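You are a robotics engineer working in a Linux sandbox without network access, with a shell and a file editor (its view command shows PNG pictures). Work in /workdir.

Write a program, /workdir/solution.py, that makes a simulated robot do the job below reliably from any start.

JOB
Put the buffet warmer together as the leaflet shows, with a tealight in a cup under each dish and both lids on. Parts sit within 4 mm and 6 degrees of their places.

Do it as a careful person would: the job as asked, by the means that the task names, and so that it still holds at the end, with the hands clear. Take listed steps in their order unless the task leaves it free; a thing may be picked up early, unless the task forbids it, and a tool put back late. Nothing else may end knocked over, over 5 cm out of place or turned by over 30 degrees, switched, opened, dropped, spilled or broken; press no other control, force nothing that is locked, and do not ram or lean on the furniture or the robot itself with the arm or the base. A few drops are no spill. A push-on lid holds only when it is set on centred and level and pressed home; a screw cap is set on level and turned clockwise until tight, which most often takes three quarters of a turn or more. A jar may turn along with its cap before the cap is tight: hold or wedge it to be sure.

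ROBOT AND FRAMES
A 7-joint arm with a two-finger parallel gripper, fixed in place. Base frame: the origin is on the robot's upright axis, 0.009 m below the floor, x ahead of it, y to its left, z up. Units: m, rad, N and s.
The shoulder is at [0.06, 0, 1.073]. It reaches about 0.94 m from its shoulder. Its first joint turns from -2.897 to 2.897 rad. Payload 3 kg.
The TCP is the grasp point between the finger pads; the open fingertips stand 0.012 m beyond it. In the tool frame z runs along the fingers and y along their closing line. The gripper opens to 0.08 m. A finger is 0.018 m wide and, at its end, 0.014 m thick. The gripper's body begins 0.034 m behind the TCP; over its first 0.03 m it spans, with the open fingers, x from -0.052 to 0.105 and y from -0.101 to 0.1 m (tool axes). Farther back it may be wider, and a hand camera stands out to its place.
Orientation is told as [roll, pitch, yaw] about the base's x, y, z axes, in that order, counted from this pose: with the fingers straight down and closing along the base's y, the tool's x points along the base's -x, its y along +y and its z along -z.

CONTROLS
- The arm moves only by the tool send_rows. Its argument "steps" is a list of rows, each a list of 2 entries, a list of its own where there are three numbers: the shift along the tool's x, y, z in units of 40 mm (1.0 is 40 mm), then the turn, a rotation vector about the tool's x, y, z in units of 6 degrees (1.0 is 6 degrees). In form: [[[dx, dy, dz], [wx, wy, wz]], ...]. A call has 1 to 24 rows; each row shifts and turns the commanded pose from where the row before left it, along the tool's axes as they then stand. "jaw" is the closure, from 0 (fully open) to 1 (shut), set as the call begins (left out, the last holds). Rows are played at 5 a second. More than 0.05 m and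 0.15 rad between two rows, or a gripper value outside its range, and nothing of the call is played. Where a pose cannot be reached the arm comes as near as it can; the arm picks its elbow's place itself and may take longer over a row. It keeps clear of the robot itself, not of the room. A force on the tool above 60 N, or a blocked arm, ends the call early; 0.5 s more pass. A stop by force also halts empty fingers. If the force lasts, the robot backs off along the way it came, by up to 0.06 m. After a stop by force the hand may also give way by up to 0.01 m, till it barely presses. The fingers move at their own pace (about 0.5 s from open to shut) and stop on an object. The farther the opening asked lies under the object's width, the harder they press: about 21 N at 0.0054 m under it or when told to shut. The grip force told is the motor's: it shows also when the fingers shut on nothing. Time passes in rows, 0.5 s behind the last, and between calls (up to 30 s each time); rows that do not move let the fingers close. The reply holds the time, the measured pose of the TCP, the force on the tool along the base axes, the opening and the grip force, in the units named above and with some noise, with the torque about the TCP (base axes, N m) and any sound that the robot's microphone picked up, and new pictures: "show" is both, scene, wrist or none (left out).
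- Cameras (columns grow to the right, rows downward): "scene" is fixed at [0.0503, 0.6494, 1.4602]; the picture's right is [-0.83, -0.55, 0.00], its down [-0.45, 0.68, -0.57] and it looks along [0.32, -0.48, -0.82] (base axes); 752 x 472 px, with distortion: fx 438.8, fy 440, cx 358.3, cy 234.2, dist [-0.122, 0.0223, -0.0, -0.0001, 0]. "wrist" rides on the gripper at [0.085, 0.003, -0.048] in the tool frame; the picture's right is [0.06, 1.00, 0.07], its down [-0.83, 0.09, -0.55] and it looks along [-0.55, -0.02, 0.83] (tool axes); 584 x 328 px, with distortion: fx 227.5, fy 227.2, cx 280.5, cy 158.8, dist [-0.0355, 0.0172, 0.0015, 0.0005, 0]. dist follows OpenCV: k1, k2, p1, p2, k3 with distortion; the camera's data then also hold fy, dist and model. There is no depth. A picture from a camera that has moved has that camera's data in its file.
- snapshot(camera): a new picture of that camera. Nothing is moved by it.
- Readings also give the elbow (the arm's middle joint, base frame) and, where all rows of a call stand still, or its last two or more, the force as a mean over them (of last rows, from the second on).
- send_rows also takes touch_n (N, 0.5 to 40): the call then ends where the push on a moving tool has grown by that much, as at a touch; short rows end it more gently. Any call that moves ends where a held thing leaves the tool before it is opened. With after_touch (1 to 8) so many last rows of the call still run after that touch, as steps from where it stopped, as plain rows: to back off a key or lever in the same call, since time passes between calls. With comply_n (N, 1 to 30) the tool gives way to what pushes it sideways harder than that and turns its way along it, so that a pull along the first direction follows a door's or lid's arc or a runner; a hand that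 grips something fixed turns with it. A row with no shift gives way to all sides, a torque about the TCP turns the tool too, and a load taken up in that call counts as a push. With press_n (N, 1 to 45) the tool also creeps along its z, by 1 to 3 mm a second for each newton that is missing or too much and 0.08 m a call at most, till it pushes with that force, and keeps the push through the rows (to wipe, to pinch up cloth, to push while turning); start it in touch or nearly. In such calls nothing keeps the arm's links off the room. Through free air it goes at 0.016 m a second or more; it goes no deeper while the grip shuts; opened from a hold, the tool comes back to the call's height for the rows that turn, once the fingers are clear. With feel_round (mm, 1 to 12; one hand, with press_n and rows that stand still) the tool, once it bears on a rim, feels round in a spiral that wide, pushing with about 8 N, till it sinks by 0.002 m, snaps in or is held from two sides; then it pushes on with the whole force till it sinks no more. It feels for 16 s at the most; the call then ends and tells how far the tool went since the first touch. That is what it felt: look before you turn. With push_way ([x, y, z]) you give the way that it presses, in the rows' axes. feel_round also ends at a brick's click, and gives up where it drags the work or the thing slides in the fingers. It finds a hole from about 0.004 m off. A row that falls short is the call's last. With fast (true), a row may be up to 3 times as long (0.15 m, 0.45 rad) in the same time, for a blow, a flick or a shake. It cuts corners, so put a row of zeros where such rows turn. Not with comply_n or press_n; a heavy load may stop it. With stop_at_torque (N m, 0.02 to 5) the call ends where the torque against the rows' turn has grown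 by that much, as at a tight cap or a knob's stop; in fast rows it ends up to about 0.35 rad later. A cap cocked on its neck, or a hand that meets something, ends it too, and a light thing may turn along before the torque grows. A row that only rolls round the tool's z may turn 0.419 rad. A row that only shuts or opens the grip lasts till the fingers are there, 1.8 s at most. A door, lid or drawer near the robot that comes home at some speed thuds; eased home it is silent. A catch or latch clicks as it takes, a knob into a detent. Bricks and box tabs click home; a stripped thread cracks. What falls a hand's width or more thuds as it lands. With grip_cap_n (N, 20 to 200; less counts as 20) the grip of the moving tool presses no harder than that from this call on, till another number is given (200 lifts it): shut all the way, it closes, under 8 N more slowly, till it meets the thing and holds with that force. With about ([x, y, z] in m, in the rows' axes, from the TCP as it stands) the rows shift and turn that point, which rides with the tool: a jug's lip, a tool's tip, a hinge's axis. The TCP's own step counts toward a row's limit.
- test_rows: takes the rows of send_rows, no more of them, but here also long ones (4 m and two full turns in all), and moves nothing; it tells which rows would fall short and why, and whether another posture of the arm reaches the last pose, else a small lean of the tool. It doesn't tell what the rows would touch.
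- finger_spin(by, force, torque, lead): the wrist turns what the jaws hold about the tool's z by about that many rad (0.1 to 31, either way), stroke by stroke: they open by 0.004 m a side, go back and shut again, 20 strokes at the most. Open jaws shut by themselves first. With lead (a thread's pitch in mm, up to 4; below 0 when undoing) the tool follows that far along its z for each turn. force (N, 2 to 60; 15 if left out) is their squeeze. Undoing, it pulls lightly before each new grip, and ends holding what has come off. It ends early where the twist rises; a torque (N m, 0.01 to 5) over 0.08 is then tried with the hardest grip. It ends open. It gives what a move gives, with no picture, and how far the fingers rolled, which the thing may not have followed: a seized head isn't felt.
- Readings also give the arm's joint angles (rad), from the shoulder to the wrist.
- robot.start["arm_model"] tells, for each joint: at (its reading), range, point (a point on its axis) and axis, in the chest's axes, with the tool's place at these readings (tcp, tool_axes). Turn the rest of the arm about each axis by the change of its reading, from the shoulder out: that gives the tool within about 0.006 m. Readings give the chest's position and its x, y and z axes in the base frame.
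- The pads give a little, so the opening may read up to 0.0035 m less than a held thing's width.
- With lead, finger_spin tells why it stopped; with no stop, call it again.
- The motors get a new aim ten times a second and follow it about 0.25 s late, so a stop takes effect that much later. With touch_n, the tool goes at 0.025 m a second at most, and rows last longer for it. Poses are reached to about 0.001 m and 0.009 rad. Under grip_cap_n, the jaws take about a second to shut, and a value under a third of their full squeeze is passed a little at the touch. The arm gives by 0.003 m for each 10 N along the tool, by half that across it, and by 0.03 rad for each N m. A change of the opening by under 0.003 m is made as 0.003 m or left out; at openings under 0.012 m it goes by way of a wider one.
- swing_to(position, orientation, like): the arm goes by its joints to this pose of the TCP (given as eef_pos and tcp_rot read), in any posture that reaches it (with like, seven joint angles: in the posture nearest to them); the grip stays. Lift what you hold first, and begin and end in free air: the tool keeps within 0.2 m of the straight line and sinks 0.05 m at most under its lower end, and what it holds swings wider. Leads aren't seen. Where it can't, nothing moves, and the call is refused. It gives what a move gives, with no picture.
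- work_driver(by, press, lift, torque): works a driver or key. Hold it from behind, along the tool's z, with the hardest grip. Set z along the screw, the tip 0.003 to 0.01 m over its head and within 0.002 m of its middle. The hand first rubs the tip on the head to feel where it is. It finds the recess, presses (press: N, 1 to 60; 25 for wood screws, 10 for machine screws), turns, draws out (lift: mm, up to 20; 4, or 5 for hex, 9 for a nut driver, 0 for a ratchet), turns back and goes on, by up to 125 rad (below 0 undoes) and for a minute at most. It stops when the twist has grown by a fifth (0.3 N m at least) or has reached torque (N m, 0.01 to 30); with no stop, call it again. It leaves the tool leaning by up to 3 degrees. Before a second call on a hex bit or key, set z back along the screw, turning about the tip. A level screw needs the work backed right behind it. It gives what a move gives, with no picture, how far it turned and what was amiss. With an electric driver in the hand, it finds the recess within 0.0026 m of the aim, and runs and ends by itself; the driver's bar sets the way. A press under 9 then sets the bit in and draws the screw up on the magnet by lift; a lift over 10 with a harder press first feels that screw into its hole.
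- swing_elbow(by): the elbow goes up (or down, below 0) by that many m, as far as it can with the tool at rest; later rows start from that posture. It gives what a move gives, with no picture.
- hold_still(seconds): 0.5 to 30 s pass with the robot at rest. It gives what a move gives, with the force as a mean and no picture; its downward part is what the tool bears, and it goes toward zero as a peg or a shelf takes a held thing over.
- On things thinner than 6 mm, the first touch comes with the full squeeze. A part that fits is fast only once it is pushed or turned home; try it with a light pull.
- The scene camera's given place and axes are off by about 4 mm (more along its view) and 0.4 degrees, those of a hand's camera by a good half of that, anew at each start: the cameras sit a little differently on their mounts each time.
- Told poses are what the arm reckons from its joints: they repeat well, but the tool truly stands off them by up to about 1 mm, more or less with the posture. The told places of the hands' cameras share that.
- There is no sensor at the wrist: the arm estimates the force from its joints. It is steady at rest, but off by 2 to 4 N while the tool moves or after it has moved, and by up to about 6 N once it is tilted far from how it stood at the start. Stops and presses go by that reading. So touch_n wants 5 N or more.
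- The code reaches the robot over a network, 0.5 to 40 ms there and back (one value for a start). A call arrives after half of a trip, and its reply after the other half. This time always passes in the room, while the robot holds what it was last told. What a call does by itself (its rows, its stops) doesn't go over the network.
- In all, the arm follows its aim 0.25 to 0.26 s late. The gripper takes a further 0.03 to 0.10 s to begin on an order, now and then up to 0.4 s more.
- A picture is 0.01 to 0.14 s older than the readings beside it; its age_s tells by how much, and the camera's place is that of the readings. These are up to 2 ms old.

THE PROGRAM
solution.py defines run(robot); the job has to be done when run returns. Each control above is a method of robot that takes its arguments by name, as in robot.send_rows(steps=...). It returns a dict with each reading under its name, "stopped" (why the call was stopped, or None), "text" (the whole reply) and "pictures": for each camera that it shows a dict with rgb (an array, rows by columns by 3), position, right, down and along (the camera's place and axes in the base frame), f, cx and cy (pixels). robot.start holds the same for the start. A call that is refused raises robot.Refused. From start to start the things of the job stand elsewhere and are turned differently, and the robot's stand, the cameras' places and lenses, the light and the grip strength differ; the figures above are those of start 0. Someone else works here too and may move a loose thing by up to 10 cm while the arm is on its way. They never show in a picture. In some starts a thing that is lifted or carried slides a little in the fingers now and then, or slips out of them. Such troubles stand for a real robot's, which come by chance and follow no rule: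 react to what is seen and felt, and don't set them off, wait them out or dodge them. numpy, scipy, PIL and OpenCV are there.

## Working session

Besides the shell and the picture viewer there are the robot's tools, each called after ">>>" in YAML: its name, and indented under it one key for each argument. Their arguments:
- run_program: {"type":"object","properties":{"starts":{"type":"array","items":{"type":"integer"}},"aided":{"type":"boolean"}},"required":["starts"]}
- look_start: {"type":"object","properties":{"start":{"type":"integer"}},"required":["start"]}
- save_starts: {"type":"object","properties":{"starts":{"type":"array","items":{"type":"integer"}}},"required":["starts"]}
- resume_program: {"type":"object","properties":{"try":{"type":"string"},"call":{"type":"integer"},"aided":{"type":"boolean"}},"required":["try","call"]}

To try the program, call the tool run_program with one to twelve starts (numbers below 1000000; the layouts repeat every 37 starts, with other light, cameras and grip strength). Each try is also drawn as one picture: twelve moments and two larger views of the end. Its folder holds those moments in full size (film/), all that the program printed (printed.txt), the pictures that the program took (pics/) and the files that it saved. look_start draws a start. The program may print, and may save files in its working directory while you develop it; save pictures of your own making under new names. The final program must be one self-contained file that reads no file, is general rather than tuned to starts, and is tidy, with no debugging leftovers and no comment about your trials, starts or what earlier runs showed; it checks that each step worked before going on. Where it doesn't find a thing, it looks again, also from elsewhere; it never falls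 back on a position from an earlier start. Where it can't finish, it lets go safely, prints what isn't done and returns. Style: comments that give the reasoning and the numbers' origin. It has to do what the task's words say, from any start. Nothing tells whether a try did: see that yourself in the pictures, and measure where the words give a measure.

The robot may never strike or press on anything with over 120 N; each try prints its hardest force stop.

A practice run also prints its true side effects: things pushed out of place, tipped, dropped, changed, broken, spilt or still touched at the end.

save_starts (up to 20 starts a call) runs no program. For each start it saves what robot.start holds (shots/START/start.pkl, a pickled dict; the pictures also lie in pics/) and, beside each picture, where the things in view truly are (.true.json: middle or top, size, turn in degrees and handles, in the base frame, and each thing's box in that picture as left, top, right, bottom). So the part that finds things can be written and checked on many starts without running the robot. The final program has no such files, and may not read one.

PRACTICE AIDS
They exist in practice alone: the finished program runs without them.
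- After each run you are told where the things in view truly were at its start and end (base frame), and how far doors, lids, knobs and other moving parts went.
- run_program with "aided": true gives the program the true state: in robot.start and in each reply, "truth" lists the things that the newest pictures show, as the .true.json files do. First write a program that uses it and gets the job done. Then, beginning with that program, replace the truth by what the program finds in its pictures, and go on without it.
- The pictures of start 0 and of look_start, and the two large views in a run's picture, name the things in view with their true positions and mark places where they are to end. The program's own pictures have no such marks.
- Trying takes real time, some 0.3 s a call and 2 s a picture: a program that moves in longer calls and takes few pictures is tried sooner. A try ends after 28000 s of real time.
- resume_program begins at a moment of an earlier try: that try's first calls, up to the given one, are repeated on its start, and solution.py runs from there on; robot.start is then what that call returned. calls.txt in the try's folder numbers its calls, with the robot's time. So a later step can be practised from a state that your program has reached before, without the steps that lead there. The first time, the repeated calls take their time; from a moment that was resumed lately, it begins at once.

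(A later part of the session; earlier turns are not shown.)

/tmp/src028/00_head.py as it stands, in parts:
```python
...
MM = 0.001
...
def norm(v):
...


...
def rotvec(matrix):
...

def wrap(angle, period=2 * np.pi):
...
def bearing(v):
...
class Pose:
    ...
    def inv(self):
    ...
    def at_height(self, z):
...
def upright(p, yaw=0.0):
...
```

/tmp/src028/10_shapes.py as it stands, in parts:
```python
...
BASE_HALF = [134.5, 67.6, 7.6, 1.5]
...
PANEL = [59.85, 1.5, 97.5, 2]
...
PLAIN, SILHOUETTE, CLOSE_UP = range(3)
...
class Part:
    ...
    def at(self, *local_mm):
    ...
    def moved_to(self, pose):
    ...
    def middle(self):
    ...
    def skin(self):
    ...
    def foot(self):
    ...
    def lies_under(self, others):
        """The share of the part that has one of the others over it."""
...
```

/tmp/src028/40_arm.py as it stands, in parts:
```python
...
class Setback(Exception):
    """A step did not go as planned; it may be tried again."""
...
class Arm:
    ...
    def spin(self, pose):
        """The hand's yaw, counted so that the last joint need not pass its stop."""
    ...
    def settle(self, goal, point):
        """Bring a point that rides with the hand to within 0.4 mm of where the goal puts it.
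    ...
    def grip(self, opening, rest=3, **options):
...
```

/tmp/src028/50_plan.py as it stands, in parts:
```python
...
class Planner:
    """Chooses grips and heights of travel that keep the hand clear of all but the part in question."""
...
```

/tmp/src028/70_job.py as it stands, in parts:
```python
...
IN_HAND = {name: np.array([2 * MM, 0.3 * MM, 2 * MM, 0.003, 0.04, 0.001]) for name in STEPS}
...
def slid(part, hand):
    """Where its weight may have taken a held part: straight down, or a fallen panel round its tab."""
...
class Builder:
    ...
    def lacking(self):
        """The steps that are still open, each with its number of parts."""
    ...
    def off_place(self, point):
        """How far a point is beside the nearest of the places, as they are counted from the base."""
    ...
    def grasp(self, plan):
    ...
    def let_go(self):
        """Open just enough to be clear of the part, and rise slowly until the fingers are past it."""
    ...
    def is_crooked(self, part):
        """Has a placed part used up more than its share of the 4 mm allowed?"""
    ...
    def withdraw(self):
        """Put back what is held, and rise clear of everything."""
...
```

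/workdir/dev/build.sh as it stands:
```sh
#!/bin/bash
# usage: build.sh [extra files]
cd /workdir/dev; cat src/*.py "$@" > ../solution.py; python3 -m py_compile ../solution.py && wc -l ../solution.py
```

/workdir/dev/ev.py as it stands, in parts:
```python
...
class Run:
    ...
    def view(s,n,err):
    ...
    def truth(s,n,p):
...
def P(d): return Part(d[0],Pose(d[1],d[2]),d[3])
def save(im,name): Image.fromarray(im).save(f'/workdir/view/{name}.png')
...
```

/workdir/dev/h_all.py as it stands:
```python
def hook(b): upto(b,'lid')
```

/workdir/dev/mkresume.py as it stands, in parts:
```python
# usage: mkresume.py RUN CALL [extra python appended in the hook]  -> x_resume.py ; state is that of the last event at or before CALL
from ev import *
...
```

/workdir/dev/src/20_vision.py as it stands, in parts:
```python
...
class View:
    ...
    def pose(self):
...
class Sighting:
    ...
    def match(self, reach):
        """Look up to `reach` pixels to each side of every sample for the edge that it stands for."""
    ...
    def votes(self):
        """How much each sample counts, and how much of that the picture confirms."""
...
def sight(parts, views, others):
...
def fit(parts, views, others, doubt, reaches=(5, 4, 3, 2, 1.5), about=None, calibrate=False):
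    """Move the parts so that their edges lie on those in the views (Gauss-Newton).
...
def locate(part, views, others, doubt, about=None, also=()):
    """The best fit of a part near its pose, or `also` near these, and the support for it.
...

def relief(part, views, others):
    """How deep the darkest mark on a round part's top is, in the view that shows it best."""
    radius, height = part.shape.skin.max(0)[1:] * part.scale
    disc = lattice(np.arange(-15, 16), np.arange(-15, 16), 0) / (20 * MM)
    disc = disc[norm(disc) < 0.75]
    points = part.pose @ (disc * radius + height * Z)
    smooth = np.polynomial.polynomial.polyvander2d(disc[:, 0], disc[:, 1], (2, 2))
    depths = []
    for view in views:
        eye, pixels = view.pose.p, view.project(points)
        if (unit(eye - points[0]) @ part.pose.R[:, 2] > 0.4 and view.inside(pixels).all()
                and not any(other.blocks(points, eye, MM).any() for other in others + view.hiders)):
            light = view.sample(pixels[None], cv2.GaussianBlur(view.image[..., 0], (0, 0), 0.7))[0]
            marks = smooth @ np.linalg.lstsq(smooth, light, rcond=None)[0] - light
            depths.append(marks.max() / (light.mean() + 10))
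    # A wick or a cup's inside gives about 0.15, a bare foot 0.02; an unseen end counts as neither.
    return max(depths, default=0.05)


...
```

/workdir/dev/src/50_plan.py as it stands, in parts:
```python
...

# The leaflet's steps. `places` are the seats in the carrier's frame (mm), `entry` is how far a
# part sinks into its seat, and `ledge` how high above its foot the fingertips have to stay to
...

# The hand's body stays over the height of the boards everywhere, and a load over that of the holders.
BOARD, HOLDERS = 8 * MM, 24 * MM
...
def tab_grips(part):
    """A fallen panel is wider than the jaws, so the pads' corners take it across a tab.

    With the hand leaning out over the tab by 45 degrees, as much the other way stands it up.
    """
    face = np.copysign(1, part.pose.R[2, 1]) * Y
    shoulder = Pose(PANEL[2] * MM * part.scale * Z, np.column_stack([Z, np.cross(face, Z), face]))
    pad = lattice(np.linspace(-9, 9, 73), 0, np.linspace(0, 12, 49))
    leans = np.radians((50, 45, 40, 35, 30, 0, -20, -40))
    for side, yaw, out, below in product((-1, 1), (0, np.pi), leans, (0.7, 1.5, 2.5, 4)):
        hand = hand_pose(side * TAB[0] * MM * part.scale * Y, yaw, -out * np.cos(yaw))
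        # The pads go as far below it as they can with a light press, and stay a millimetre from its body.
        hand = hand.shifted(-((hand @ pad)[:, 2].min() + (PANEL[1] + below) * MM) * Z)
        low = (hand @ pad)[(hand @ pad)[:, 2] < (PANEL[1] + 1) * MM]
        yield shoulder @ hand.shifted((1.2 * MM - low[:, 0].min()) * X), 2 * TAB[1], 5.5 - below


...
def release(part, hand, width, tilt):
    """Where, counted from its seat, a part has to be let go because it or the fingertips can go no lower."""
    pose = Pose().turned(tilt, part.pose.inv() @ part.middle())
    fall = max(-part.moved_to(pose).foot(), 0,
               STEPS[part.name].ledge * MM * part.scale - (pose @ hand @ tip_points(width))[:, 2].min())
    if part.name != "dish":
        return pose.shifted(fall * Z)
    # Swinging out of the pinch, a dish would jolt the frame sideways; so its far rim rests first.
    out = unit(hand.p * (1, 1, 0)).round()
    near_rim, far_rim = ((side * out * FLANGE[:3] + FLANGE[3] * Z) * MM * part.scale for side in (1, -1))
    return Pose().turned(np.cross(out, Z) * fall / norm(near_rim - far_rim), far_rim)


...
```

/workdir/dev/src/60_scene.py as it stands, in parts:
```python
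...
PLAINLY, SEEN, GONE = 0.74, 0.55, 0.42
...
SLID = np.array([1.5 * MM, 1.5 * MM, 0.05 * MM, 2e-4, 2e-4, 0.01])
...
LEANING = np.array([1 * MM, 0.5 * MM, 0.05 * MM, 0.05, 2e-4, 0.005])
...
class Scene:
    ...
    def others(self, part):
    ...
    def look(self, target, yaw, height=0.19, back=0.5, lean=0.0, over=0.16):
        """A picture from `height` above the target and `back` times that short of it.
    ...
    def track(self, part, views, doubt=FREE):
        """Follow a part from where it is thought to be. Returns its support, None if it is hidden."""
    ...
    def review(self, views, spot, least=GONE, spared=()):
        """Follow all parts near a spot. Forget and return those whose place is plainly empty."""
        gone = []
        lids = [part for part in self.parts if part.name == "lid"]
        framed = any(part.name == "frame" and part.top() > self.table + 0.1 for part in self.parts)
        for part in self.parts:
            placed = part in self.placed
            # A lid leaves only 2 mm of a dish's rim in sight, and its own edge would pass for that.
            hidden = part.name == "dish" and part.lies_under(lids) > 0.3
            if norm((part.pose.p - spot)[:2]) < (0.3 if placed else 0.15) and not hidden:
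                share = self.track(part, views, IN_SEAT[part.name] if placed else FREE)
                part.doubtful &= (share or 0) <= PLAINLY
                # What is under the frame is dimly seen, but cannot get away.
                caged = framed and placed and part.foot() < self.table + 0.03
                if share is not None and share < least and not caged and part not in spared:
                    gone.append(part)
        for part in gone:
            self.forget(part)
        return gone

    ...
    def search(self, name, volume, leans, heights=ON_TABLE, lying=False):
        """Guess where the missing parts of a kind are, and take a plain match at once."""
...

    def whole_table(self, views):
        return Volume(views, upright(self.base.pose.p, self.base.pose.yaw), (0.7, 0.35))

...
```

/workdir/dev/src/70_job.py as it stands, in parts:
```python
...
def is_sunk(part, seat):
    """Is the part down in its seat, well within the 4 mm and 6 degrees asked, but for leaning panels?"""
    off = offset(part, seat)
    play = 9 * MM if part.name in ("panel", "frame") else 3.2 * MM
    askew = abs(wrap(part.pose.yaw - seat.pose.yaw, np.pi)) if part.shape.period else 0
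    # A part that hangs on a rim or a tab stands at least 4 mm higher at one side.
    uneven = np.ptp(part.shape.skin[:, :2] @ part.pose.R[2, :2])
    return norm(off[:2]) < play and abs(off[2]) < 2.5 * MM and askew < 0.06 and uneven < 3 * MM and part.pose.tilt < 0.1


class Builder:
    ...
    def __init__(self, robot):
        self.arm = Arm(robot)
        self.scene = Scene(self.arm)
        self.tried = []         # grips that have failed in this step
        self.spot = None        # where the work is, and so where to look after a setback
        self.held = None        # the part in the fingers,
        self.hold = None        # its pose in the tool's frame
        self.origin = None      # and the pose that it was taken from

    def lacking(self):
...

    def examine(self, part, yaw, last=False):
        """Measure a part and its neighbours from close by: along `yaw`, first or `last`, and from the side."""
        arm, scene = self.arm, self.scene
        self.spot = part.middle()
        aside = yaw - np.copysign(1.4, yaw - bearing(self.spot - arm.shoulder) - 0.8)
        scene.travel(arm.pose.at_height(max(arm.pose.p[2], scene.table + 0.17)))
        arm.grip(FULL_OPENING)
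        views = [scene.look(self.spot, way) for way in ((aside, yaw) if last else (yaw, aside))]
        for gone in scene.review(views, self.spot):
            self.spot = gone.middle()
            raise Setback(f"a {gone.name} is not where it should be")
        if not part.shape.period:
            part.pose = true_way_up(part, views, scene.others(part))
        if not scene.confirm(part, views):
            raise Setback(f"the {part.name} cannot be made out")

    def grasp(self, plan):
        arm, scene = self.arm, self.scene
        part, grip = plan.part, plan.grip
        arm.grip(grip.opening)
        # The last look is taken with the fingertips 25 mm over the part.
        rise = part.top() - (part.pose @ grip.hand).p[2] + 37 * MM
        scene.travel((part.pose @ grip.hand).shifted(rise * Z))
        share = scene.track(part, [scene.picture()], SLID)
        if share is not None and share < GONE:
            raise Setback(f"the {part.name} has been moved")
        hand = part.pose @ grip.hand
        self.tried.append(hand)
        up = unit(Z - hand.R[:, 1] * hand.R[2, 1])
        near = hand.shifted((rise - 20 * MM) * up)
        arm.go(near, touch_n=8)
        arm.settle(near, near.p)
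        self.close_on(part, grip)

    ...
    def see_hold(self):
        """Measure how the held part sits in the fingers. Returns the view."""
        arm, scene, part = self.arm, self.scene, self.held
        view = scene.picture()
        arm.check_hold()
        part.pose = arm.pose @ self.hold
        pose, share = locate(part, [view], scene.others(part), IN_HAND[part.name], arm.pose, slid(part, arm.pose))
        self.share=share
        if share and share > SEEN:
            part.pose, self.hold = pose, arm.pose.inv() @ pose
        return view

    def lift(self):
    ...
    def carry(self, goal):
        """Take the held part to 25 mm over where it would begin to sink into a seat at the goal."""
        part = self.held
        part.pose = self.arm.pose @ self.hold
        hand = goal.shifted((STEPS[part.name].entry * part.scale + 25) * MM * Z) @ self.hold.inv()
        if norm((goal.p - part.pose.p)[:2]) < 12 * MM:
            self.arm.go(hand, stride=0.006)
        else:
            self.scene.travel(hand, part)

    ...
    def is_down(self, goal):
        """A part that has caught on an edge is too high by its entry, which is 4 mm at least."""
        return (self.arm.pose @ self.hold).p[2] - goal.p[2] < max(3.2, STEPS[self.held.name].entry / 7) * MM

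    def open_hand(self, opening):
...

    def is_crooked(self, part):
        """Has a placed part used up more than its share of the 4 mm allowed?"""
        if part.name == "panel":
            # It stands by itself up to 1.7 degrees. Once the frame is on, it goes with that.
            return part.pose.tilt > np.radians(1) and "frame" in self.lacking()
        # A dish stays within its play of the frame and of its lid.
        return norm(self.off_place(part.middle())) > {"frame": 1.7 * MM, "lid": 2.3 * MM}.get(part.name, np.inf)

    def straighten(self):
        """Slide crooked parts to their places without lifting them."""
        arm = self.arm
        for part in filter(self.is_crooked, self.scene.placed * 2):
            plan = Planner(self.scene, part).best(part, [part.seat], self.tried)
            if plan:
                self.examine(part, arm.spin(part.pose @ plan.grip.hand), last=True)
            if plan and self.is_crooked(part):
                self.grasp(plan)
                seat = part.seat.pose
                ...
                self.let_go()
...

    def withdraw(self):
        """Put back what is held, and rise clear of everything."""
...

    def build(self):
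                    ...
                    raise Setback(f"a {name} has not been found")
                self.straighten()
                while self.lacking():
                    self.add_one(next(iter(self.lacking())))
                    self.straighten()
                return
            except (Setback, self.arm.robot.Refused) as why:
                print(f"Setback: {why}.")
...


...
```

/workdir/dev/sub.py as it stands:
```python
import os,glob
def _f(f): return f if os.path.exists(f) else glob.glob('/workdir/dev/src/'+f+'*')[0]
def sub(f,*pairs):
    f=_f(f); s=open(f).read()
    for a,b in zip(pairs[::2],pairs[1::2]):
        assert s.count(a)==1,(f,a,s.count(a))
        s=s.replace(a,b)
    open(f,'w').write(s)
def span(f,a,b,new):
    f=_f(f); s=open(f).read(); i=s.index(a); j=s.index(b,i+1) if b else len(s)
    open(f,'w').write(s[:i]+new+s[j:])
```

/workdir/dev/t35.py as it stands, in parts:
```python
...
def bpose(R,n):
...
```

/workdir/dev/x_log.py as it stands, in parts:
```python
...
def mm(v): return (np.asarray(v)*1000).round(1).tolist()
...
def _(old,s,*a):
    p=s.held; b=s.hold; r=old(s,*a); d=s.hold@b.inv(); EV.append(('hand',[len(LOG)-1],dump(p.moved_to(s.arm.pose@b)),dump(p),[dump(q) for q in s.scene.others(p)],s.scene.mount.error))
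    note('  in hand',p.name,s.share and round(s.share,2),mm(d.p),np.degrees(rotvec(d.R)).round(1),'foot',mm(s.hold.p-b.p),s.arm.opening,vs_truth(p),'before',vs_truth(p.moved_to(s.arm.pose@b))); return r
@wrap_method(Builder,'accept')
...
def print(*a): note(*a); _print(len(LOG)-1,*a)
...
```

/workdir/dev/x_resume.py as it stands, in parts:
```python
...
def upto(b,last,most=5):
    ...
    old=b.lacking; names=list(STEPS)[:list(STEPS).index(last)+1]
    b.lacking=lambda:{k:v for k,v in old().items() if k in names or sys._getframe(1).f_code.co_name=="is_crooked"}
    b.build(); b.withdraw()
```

```bash
cd /workdir/dev; cat > t36.py <<'EOF'
from t35 import *
A=[]
for d in sorted(glob.glob('../runs/0[12]*/log.pkl')):
    run=d[8:-8]
    if run<'012': continue
    R=Run(run); last=-99
    for i,e in enumerate(R.EV[:-1]):
        f=R.EV[i+1]
        if e[0]=='hand' and e[2][0]=='frame' and f[0]=='track' and f[2][0]=='base' and f[1]==e[1]:
            n=e[1][0]; first=n-last>25; last=n
            if not first: continue
            b,sc=bpose(R,n); err=lambda d:(b.R.T@(P(d).middle()-R.truth(n,P(d))['centre']))[:2]*1e3
            v=R.view(n,e[5]); O=[P(d) for d in [f[3]]+f[4]]; pan=min([p for p in O if p.name=='panel'],key=lambda p:norm(p.pose.p-v.pose.p)); 
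            fr=P(e[3]); t=R.truth(n,pan); tx=(b.inv()@t['centre'])[0]
            q=pan.moved_to(pan.pose); pose,sh=locate(pan,[v],[o for o in O if o is not pan],LEANING); q.pose=pose
            ptop=((b.inv()@q.at(0,0,103))[0]-tx)*1e3
            z=min(R.pose(m).p[2] for m in range(n,n+9)); ok=any('down True' in l for l in [l for l in open(R.dir+'/notes.txt') if ' down ' in l and int(l.split()[0])>n][:1])
            A.append([*err(e[3]),*err(f[2]),*err(f[3]),ptop,sh or 0,ok]); 
            if not ok: print(run,n,np.round(A[-1],1),t['tilt'])
A=np.array(A); print(len(A),A[:,-1].mean())
for nm,x in (('frame',A[:,:2]),('frame-prior',A[:,:2]-A[:,2:4]),('frame-tracked',A[:,:2]-A[:,4:6]),('frame-mean',A[:,:2]-(A[:,2:4]+A[:,4:6])/2),('frame-panel',A[:,:1]-A[:,6:7])): print(nm,np.sqrt((x**2).mean(0)).round(2),np.abs(x).max(0).round(1))
print(A[:,7].round(2))
EOF
python3 t36.py
```

```text
012_start16 262 [ 0.7 -0.6  0.8 -1.   1.2 -1.7  2.7  0.   0. ] 0
014_start1 354 [-0.6 -0.6 -0.6 -1.7 -0.7 -0.8  2.2  0.   0. ] 2
020_start15 293 [ 1.   0.   0.2 -0.2  0.4  0.3  2.4  0.   0. ] 2
020_start53 346 [-0.6  0.2 -0.2  0.3 -1.1  0.6 -0.9  0.   0. ] 0
028_start41 497 [ 1.7 -0.3  1.4 -0.2  0.8  0.3  1.   0.   0. ] 0
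028_start45 932 [-0.1  0.7 -0.6 -0.   0.6  0.1  0.2  0.   0. ] 0
028_start50 290 [ 1.3 -1.   1.  -0.6 -0.   0.1 -1.   0.   0. ] 0
028_start51 328 [ 0.9  0.   1.4 -0.9  1.3 -0.  -1.6  0.   0. ] 2
41 0.8048780487804879
frame [0.94 0.61] [2.9 1.6]
frame-prior [0.54 0.56] [1.2 1.3]
frame-tracked [0.63 0.52] [1.4 1.1]
frame-mean [0.54 0.49] [1.  1.1]
frame-panel [1.2] [2.9]
[0. 0. 0. 0. 0. 0. 0. 0. 0. 0. 0. 0. 0. 0. 0. 0. 0. 0. 0. 0. 0. 0. 0. 0. 0. 0. 0. 0. 0. 0. 0. 0. 0. 0. 0. 0. 0. 0. 0. 0. 0.]
```

```bash
cd /workdir/runs; python3 - <<'EOF'
import glob,re,numpy as np,collections
ok=collections.defaultdict(list); mv=collections.defaultdict(list); S=collections.defaultdict(list)
for f in sorted(glob.glob('0[12]*/notes.txt')):
    if f<'012': continue
    L=open(f).read().split('\n')
    for a,b in zip(L,L[1:]):
        m=re.match(r'\s*\d+ track (\w+) 1 ([\d.]+) .*err (\[.*?\])',b)
        if 'PICK' in a and m: (mv if np.linalg.norm(eval(m[3]))>5 else ok)[m[1]].append(float(m[2]))
        m=re.match(r'\s*\d+   seat (\w+) (\[.*?\]) tilt ([\d.]+)',b); t=re.search(r'tilt [\d.]+/(\d+)',a)
        if m and t:
            o=eval(m[2]); r={'cup':23,'tealight':18,'panel':2,'frame':100,'dish':57,'lid':55}[m[1]]
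            S[m[1],int(t[1])>(2 if m[1] in('panel',) else 0)].append(round(o[2]+r*np.sin(np.radians(min(90,float(m[3])))),1))
for k in ok: print(k,len(ok[k]),sorted(ok[k])[:7],'moved',sorted(mv[k]))
for k in sorted(S): print(k,len(S[k]),[float(x) for x in (sorted(S[k])[:10] if k[1] else sorted(S[k])[-6:])])
EOF
```

```text
cup 98 [0.58, 0.62, 0.77, 0.78, 0.79, 0.79, 0.83] moved [0.17, 0.27, 0.33, 0.36, 0.44]
tealight 94 [0.47, 0.77, 0.77, 0.77, 0.77, 0.78, 0.78] moved [0.0, 0.14, 0.26, 0.27, 0.4]
panel 160 [0.53, 0.53, 0.56, 0.57, 0.57, 0.58, 0.59] moved [0.07, 0.09]
frame 56 [0.74, 0.77, 0.78, 0.81, 0.81, 0.81, 0.81] moved []
dish 79 [0.64, 0.67, 0.7, 0.72, 0.74, 0.75, 0.77] moved [0.07, 0.43]
lid 80 [0.66, 0.74, 0.76, 0.76, 0.81, 0.84, 0.85] moved []
('cup', False) 91 [0.9, 0.9, 1.0, 1.0, 1.0, 1.0]
('cup', True) 1 [4.0]
('dish', False) 78 [0.9, 0.9, 1.0, 1.0, 1.1, 1.1]
('frame', False) 39 [0.6, 0.6, 0.6, 0.7, 0.7, 10.7]
('lid', False) 78 [1.4, 1.4, 1.5, 1.5, 2.3, 3.1]
('panel', False) 86 [0.6, 0.6, 0.6, 0.6, 0.6, 0.7]
('tealight', False) 86 [1.1, 1.1, 1.1, 1.1, 1.4, 1.5]
('tealight', True) 4 [-0.9, 3.8, 14.5, 24.8]
```

```bash
cd /workdir/dev; cat > /tmp/e.py <<'EOF'
from sub import *
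sub('20','''def relief(part, views, others):
''','''def locate_edge_on(panel, view, others, hand, also):
    """The pose of a panel in the hand. Seen edge-on, it hardly shows how far it has slid down.

    So the starts keep their heights, and are rated more strictly than by `support`: half by
    silhouettes that fit to 0.4 pixels, and half by creases that stand well out of the grain.
    """
    best, pose = 0.0, panel.pose
    for start in (panel.pose, *also):
        trial = panel.moved_to(start)
        fit([trial], [view], others, (MM, 0.3 * MM, 0.2 * MM, 0.003, 0.02, 0.001), about=hand)
        for s in sight([trial], [view], others):
            crease = panel.shape.edges[s.index, 13] == CLOSE_UP
            worth = s.votes()[0] * s.slack * ~crease
            sharp = s.sure * np.exp(-0.5 * (s.miss / 0.4) ** 2)
            plain = np.clip((s.strength - 0.008) / 0.08, 0, 1) * np.clip(1.5 - np.abs(s.miss) / s.slack, 0, 1)
            merit = (sharp @ worth / (worth.sum() + 1) + plain @ crease / (crease.sum() + 1)) / 2
            # A true slide gains 0.2 to 0.3 by this measure, a chance match up to 0.06.
            merit -= 0.12 * (start is not panel.pose)
            if merit > best:
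                best, pose = merit, trial.pose
    return pose


def relief(part, views, others):
''')
span('50','''# The leaflet's steps.''','''# The hand's body stays''','''# The leaflet's steps, with lengths in mm. `places` are the seats in the carrier's frame, and `entry`
# is how far a part sinks into its seat. One that stops more than `slack` too high has caught on an
# edge. `ledge` is how high above its foot the fingertips have to stay to clear the carrier by 2 mm:
# fingers that rest on it would drag it along as they open.
Step = namedtuple("Step", "name count carrier places yaw entry slack ledge")
STEPS = {step.name: step for step in (
    Step("cup", 2, "base", ((57, 0, 9), (-57, 0, 9)), 0, 4, 3.2, 5),
    Step("tealight", 2, "cup", ((0, 0, 3.8),), 0, 12, 3.2, 13),
    Step("panel", 2, "base", ((122, 0, 8.7), (-122, 0, 8.7)), np.pi / 2, 18, 12, 20),
    Step("frame", 1, "base", ((0, 0, 107.2),), 0, 10, 3.2, 0),
    Step("dish", 2, "frame", ((57, 0, -44.6), (-57, 0, -44.6)), 0, 47, 6.7, 49),
    Step("lid", 2, "dish", ((0, 0, 43.7),), 0, 6, 3.2, 8),
)}
# Opening fingers may tip a standing panel against its channel's wall; one that sinks the last bit stays upright.
PANEL_FALL = 2 * MM

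''')
sub('50','''        # The pads go as far below it as they can with a light press, and stay a millimetre from its body.
''','''        # The tab's straight side is only 7 mm long. To cover it, the pads go as far below the panel as
        # they can with a light press, and as near to its body as they can without landing on it.
''','''< (PANEL[1] + 1) * MM]''','''< (PANEL[1] - 0.5) * MM]''',
'''    fall = max(-part.moved_to(pose).foot(), 0,
''','''    fall = max(-part.moved_to(pose).foot(), PANEL_FALL * (part.name == "panel"),
''')
sub('60','''            hidden = part.name == "dish" and part.lies_under(lids) > 0.3
''','''            hidden = part.name == "dish" and part.lies_under(lids) > 0.3
            # The frame leaves one long side of the base in sight, along which a fit could wander.
            hidden |= framed and part is self.base
''','''    def whole_table(self, views):
''','''    def corner_views(self):
        """From beyond its two nearest corners, the base shows its ends and a side even under the frame."""
        base = self.base
        corners = [(base.at(x * BASE_HALF[0], y * BASE_HALF[1], 0), bearing(base.pose.R @ (-x, -y, 0)))
                   for x, y in product((-1, 1), repeat=2)]
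        corners.sort(key=lambda corner: norm(corner[0] - self.arm.shoulder))
        return [self.look(corner, inward, 0.25) for corner, inward in corners[:2]]

    def whole_table(self, views):
''')
sub('70','''    # A part that hangs on a rim or a tab stands at least 4 mm higher at one side.
    uneven = np.ptp(part.shape.skin[:, :2] @ part.pose.R[2, :2])
    return norm(off[:2]) < play and abs(off[2]) < 2.5 * MM and askew < 0.06 and uneven < 3 * MM and part.pose.tilt < 0.1
''','''    # A seated part may seem 1.5 mm too high at one side; one that hangs on a rim or a tab, 4 mm at least.
    rise = off[2] + np.max(part.shape.skin[:, :2] @ part.pose.R[2, :2])
    return norm(off[:2]) < play and abs(rise) < 2.7 * MM and askew < 0.06 and part.pose.tilt < 0.1
''','''            self.tried = []
        return bool(part.seat)
''','''            self.tried = []
            # Its height and lean are known better from the seat than from the pictures.
            if part.name != "panel":
                part.pose = upright(part.middle(), part.pose.yaw).at_height(part.seat.pose.p[2])
        return bool(part.seat)
''','''        for gone in scene.review(views, self.spot):
            self.spot = gone.middle()
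            raise Setback(f"a {gone.name} is not where it should be")
        if not part.shape.period:
''','''        self.review(views)
        if not part.shape.period:
''','''    def examine(self, part, yaw, last=False):
''','''    def review(self, views):
        for gone in self.scene.review(views, self.spot):
            self.spot = gone.middle()
            raise Setback(f"a {gone.name} is not where it should be")

    def examine(self, part, yaw, last=False):
''','''        if share is not None and share < GONE:
            raise Setback(f"the {part.name} has been moved")
''','''        if share is not None and share < (GONE + SEEN) / 2:
            raise Setback(f"the {part.name} has been moved")
''','''        pose, share = locate(part, [view], scene.others(part), IN_HAND[part.name], arm.pose, slid(part, arm.pose))
        self.share=share
        if share and share > SEEN:
            part.pose, self.hold = pose, arm.pose.inv() @ pose
        return view
''','''        others, slides = scene.others(part), slid(part, arm.pose)
        if part.name == "panel" and abs(self.hold.R[1, 1]) > 0.7:
            part.pose = locate_edge_on(part, view, others, arm.pose, slides)
        else:
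            pose, share = locate(part, [view], others, IN_HAND[part.name], arm.pose, slides)
            part.pose = pose if share and share > SEEN else part.pose
        self.hold = arm.pose.inv() @ part.pose
        return view
''','''        if norm((goal.p - part.pose.p)[:2]) < 12 * MM:
''','''        # Turning on the spot is no small move: the gripper's body is 0.2 m wide.
        if norm((goal.p - part.pose.p)[:2]) < 12 * MM and norm(rotvec(goal.R @ part.pose.R.T)) < 0.12:
''','''        """A part that has caught on an edge is too high by its entry, which is 4 mm at least."""
        return (self.arm.pose @ self.hold).p[2] - goal.p[2] < max(3.2, STEPS[self.held.name].entry / 7) * MM
''','''        return (self.arm.pose @ self.hold).p[2] - goal.p[2] < STEPS[self.held.name].slack * MM
''')
span('70','''    def straighten(self):''','''    def withdraw(self):''','''    def set_straight(self, part):
        """Slide a crooked part to its place without taking it out."""
        arm = self.arm
        plan = Planner(self.scene, part).best(part, [part.seat], self.tried)
        if plan:
            self.examine(part, arm.spin(part.pose @ plan.grip.hand), last=True)
        if plan and self.is_crooked(part):
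            self.grasp(plan)
            seat = part.seat.pose
            goal = upright(seat.p - self.off_place(seat.p), part.pose.yaw + wrap(seat.yaw - part.pose.yaw, np.pi))
            hand = goal.at_height(self.origin.p[2] + PANEL_FALL * (part.name == "panel")) @ self.hold.inv()
            arm.settle(hand, hand.p)
            self.let_go()
            self.examine(part, arm.spin(arm.pose))

    def inspect(self):
        """Measure the finished warmer and its base in the same pictures."""
        scene = self.scene
        self.spot = scene.base.middle()
        views = scene.corner_views()
        scene.track(scene.base, views, 2 * SLID)
        self.review(views)

    def straighten(self):
        """Set all crooked parts straight, in up to three rounds."""
        for rounds_left in (3, 2, 1, 0):
            if not self.lacking():
                self.inspect()
            if not rounds_left or not any(map(self.is_crooked, self.scene.placed)):
                break
            for part in filter(self.is_crooked, self.scene.placed):
                self.set_straight(part)

''')
sub('70','''                    self.straighten()
                return
''','''                    self.straighten()
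                for part in self.scene.placed:
                    if norm(self.off_place(part.middle())) > 3.6 * MM:
                        raise Setback(f"a {part.name} sits too far off its place")
                return
''')
sub('x_log.py',"s.share and round(s.share,2),","")
EOF
PYTHONPATH=. python3 /tmp/e.py; cat > t37.py <<'EOF'
from t31 import *
E=[]
for run,n,e,v,h,t in D:
    p=P(e[2]); O=[P(d) for d in e[4]]
    if abs(p.pose.R[:,1]@h.R[:,1])<.7: continue
    b=(p.middle()-t['centre'])@h.R*1e3; p.pose=locate_edge_on(p,v,O,h,slid(p,h)); a=(p.middle()-t['centre'])@h.R*1e3; E.append([*a,*b])
    if max(abs(a))>2.5 or max(abs(b))>2.5: print(run,n,b.round(1),a.round(1))
E=np.array(E); ok=np.abs(E[:,3:6]).max(1)<2.5; print(len(E),E[ok].mean(0).round(2),E[ok].std(0).round(2))
EOF
python3 t37.py
```

```text
012_start10 177 [  4.7   0.7 -23.8] [ 2.5  1.5 -1.3]
012_start10 217 [-0.6  2.7  1.6] [-0.6  2.5  1.6]
012_start10 252 [0.5 2.8 1. ] [0.6 2.8 1.1]
014_start19 257 [ -1.4  -0.6 -24.8] [-0.5 -0.3 -0.7]
020_start42 186 [ 0.6  0.9 -2.7] [ 0.7  0.8 -2.4]
020_start49 244 [  1.1  -0.7 -12.5] [-0.1 -0.9 -0.6]
020_start55 190 [  0.2   0.1 -12.2] [ 0.5 -0.1 -0.1]
023_start55 1 [  0.3  -0.1 -12.6] [ 0.7  0.1 -0.4]
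028_start41 285 [1.9 0.  0.3] [2.7 0.4 0.4]
028_start51 187 [ 0.6  0.6 -2.8] [ 0.9  0.4 -2.8]
028_start51 198 [ 1.8  0.5 -2.8] [ 1.4  0.5 -2.8]
028_start51 209 [2.9 1.  6.9] [ 4.1  1.3 26.5]
176 [ 0.14  0.34 -0.14  0.14  0.22 -0.15] [0.7  0.62 0.77 0.75 0.63 0.79]
```

```bash
cd /workdir/dev; cat > /tmp/e.py <<'EOF'
from sub import *
span('70','''    def is_crooked(self, part):''','''    def set_straight(''','''    def is_crooked(self, part):
        """Has a placed part, which can still be reached, used up more than its share of the 4 mm allowed?"""
        framed = "frame" not in self.lacking()
        if part.name == "panel":
            # It stands by itself up to 1.7 degrees. Once the frame is on, it goes with that.
            return part.pose.tilt > np.radians(1) and not framed
        # A dish stays within its play of the frame and of its lid.
        limits = {"frame": 1.7 * MM, "lid": 2.3 * MM} if framed else {"tealight": 2.8 * MM}
        return norm(self.off_place(part.middle())) > limits.get(part.name, np.inf)

''')
sub('70','''                for part in self.scene.placed:
                    if norm(self.off_place''','''                for part in filter(self.is_crooked, self.scene.placed):
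                    if norm(self.off_place''')
sub('mkresume.py','''co_name=="is_crooked"''','''co_name in ("is_crooked","straighten")''')
EOF
PYTHONPATH=. python3 /tmp/e.py; python3 mkresume.py 028_start74 233 && ./build.sh x_log.py x_resume.py h_all.py
```

```text
2070 ../solution.py
```

>>> resume_program:
  try: "028_start74"
  call: 233
  aided: true

```text
start 74: the program ran to its end; ended at 1090 s after 352 calls; force stops 0; side effects: none; picture: runs/029_start74/film.png
truly, at the start (base frame, m): warmer base middle [0.691, 0.434, 0.763], turned -55.0 degrees; top frame middle [0.548, 0.332, 0.764], turned -49.0 degrees; side panel middle [0.82, 0.205, 0.811], turned 123.0 degrees; burner cup middle [0.689, 0.145, 0.765], turned -16.0 degrees; tealight middle [0.762, 0.183, 0.769], turned -140.0 degrees; small steel dish middle [0.407, 0.769, 0.782], turned 46.0 degrees; small steel lid middle [0.326, 0.633, 0.773], turned 140.0 degrees; side panel middle [0.835, 0.227, 0.811], turned 122.0 degrees; burner cup middle [0.727, 0.094, 0.765], turned -95.0 degrees; tealight middle [0.809, 0.119, 0.769], turned 62.0 degrees; small steel dish middle [0.513, 0.646, 0.782], turned -108.0 degrees; small steel lid middle [0.424, 0.534, 0.773], turned -12.0 degrees
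truly, at the end (base frame, m): warmer base middle [0.691, 0.434, 0.763], turned -55.0 degrees; top frame middle [0.691, 0.434, 0.87], turned -55.0 degrees; side panel middle [0.623, 0.534, 0.812], turned -145.0 degrees; burner cup middle [0.724, 0.388, 0.766], turned -13.0 degrees; tealight middle [0.66, 0.48, 0.774], turned -109.0 degrees; small steel dish middle [0.722, 0.387, 0.837], turned -55.0 degrees; small steel lid middle [0.659, 0.48, 0.872], turned 125.0 degrees; side panel middle [0.76, 0.334, 0.812], turned -145.0 degrees; burner cup middle [0.659, 0.48, 0.766], turned -67.0 degrees; tealight middle [0.725, 0.389, 0.774], turned -150.0 degrees; small steel dish middle [0.659, 0.479, 0.837], turned -55.0 degrees; small steel lid middle [0.723, 0.388, 0.872], turned -55.0 degrees; slotted board middle [0.778, 0.177, 0.761], turned -57.0 degrees; buffet warmer leaflet middle [0.937, 0.584, 0.882], turned -50.0 degrees
352 c 0,1,z17 1,0,z17|t 1,1,z25 -0,2,z25|p 0,2,z63 0,-1,z63|f 0,0,z122|d -0,-2,z89 1,-0,z89|l 1,0,z124 -1,-0,z124
```

```bash
cd /workdir/dev; tail -12 ../runs/029_start74/notes.txt | cut -c1-150; python3 t19.py 029_start74; python3 ev.py 029_start74:track:$(python3 -c "
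from ev import *
R=Run('029_start74'); print([e[1][-1] for e in R.EV if e[0]=='track' and e[2][0]=='base'][-1])"):base;  python3 -c "
from PIL import Image
im=Image.open('/workdir/view/ev.png'); im.resize((im.width*2//3,im.height*2//3)).save('/workdir/view/corner.png')"; python3 mkresume.py 028_start45 285 && cat h_panel.py && ./build.sh x_log.py x_resume.py h_all.py
```

```text
318 PICK lid cost 0.00 [0.0, 0.0, 29.9] lean [0. 0. 0.] q [ 1.17  0.81  0.    1.63 -0.    0.71  0.12] ('dish', 0)
322 track lid 1 0.92 [-0.1, 0.4, 0.0] err [0.3, -0.7, -0.4] tilt 0.0/0
330   held 0.0226 40.9 [ 1.267  0.813 -0.106  1.623  0.113  0.712  0.052]
332   in hand lid [0.1, 0.1, -0.0] [-0.1  0.  -0.1] foot [0.1, 0.1, -0.0] 0.0226 err [0.8, -0.5, -0.3] tilt 0.1/0 before err [0.9, -0.4, -0.4] tilt 0.
336   in hand lid [-0.1, 0.0, 0.1] [-0.  0.  0.] foot [-0.1, 0.0, 0.1] 0.0226 err [-0.3, -0.6, -1.4] tilt 0.2/0 before err [-0.4, -0.7, -1.3] tilt 0.2
336 track frame 1 0.90 [0.3, 0.4, -0.0] err [0.7, -0.9, -0.1] tilt 0.0/0
336 track dish 1 0.88 [-0.3, -0.0, 0.0] err [0.1, -0.5, -1.0] tilt 0.0/0
338   down True [0.1, 0.2, 0.3] [ 0.2 -0.1  1.7]
345 track lid 2 0.85 [-0.0, -0.0, 0.0] err [-0.3, -1.1, -0.7] tilt 0.3/0
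345   seat lid [0.6, -0.2, 0.3] tilt 0.3 yaw 0.1
349 track base 2 0.69 [-0.2, 0.0, 0.0] err [0.2, -1.2, -0.7] tilt 0.1/0
352 c 0,1,z17 1,0,z17|t 1,1,z25 -0,2,z25|p 0,2,z63 0,-1,z63|f 0,0,z122|d -0,-2,z89 1,-0,z89|l 1,0,z124 -1,-0,z124
74 True  f -0.1,0.1(0.0,0.0) d 0.5,-0.9(1.3,-0.7) d -1.3,-1.6(-0.2,-1.2) l 0.3,-0.1(0.5,-0.2) l -1.4,-0.2(-0.5,0.2)
def hook(b): upto(b,'panel')
2070 ../solution.py
```

View /workdir/view/corner.png

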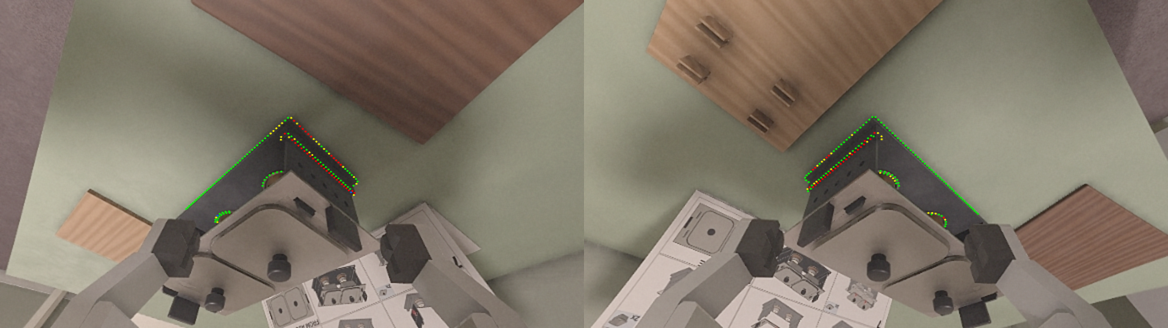

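>>> resume_program:
  try: "028_start45"
  call: 285
  aided: true

```text
start 45: the program ran to its end; ended at 1127 s after 314 calls; force stops 0; side effects: none; picture: runs/030_start45/film.png
truly, at the start (base frame, m): warmer base middle [0.453, 0.59, 0.75], turned -33.0 degrees; top frame middle [0.331, 0.457, 0.751], turned -49.0 degrees; side panel middle [0.603, 0.409, 0.795], turned 142.0 degrees; burner cup middle [0.648, 0.22, 0.745], turned -99.0 degrees; tealight middle [0.515, 0.304, 0.756], turned -153.0 degrees; small steel dish middle [0.177, 0.805, 0.769], turned -127.0 degrees; small steel lid middle [0.283, 0.666, 0.761], turned -65.0 degrees; side panel middle [0.623, 0.457, 0.795], turned 147.0 degrees; burner cup middle [0.729, 0.334, 0.745], turned -117.0 degrees; tealight middle [0.588, 0.286, 0.756], turned -156.0 degrees; small steel dish middle [0.043, 0.723, 0.769], turned 83.0 degrees; small steel lid middle [0.146, 0.622, 0.761], turned -58.0 degrees; slotted board middle [0.568, 0.363, 0.749], turned -34.0 degrees
truly, at the end (base frame, m): warmer base middle [0.469, 0.585, 0.75], turned -32.0 degrees; top frame middle [0.469, 0.585, 0.851], turned -32.0 degrees; side panel middle [0.373, 0.644, 0.796], turned -122.0 degrees; small steel dish middle [0.513, 0.558, 0.819], turned 149.0 degrees; small steel lid middle [0.514, 0.558, 0.852], turned -30.0 degrees; side panel middle [0.566, 0.526, 0.796], turned -122.0 degrees; small steel dish middle [0.424, 0.612, 0.819], turned -31.0 degrees; small steel lid middle [0.424, 0.612, 0.852], turned -32.0 degrees; slotted board middle [0.568, 0.363, 0.749], turned -34.0 degrees; buffet warmer leaflet middle [0.685, 0.743, 0.87], turned -46.0 degrees
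314 c -0,1,z16 -0,-0,z16|t -1,0,z25 -0,-0,z25|p 0,-1,z63 1,1,z63|f 0,0,z122|d -1,0,z88 0,-1,z88|l -0,1,z123 0,-1,z123
```

```bash
cd /workdir/dev; head -14 ../runs/030_start45/notes.txt | cut -c1-170; python3 t19.py 030_start45; ./build.sh x_log.py
```

```text
  0   seat cup [0.4, 0.7, 0.3] tilt 1.0 yaw 36.3
  0   seat cup [0.1, 0.1, -0.1] tilt 1.2 yaw 27.1
  0   seat tealight [-0.0, 0.2, 0.7] tilt 1.8 yaw 28.9
  0   seat tealight [0.9, -0.5, 0.3] tilt 1.4 yaw 33.7
  0   seat panel [-0.2, 0.3, -0.2] tilt 0.2 yaw 0.3
  2 STOCK
 10 stock: missing [] [] 2s
 16 track cup 2 0.76 [1.4, 3.2, 0.0] err [1.7, 3.1, 0.9] tilt 0.0/0
 16 track tealight 2 0.83 [-2.3, -2.3, -0.0] err [-1.3, 1.2, 0.3] tilt 0.0/0
 16 track panel 2 0.94 [0.0, 0.0, 0.1] err [-0.0, -0.1, 0.9] tilt 90.3/90
 16 PICK panel cost 2.53 [31.4, 9.4, 100.8] lean [  0. -60.   0.] q [ 0.84  1.28  0.    0.76 -0.32  1.54 -0.59] ('base', 0)
 20 track panel 1 0.76 [-0.7, 0.3, -0.0] err [-0.5, 0.2, 0.8] tilt 90.3/90
 26   held 0.0194 24.2 [ 0.922  1.292 -0.197  0.75  -0.129  1.529 -0.644]
 28   in hand panel [-0.2, -0.1, 0.5] [ 0.4 -0.3 -0. ] foot [-0.6, -0.5, 0.7] 0.0194 err [0.1, 0.3, 0.3] tilt 90.0/90 before err [-0.2, 0.2, 0.9] tilt 90.3/90
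45 False  f -0.5,-2.2(0.0,0.0) d -0.8,-1.9(-1.1,0.2) d 0.1,-2.6(0.2,-0.7) l -0.6,-0.4(-0.2,0.7) l 0.2,-1.7(0.2,-0.7)
2043 ../solution.py
```

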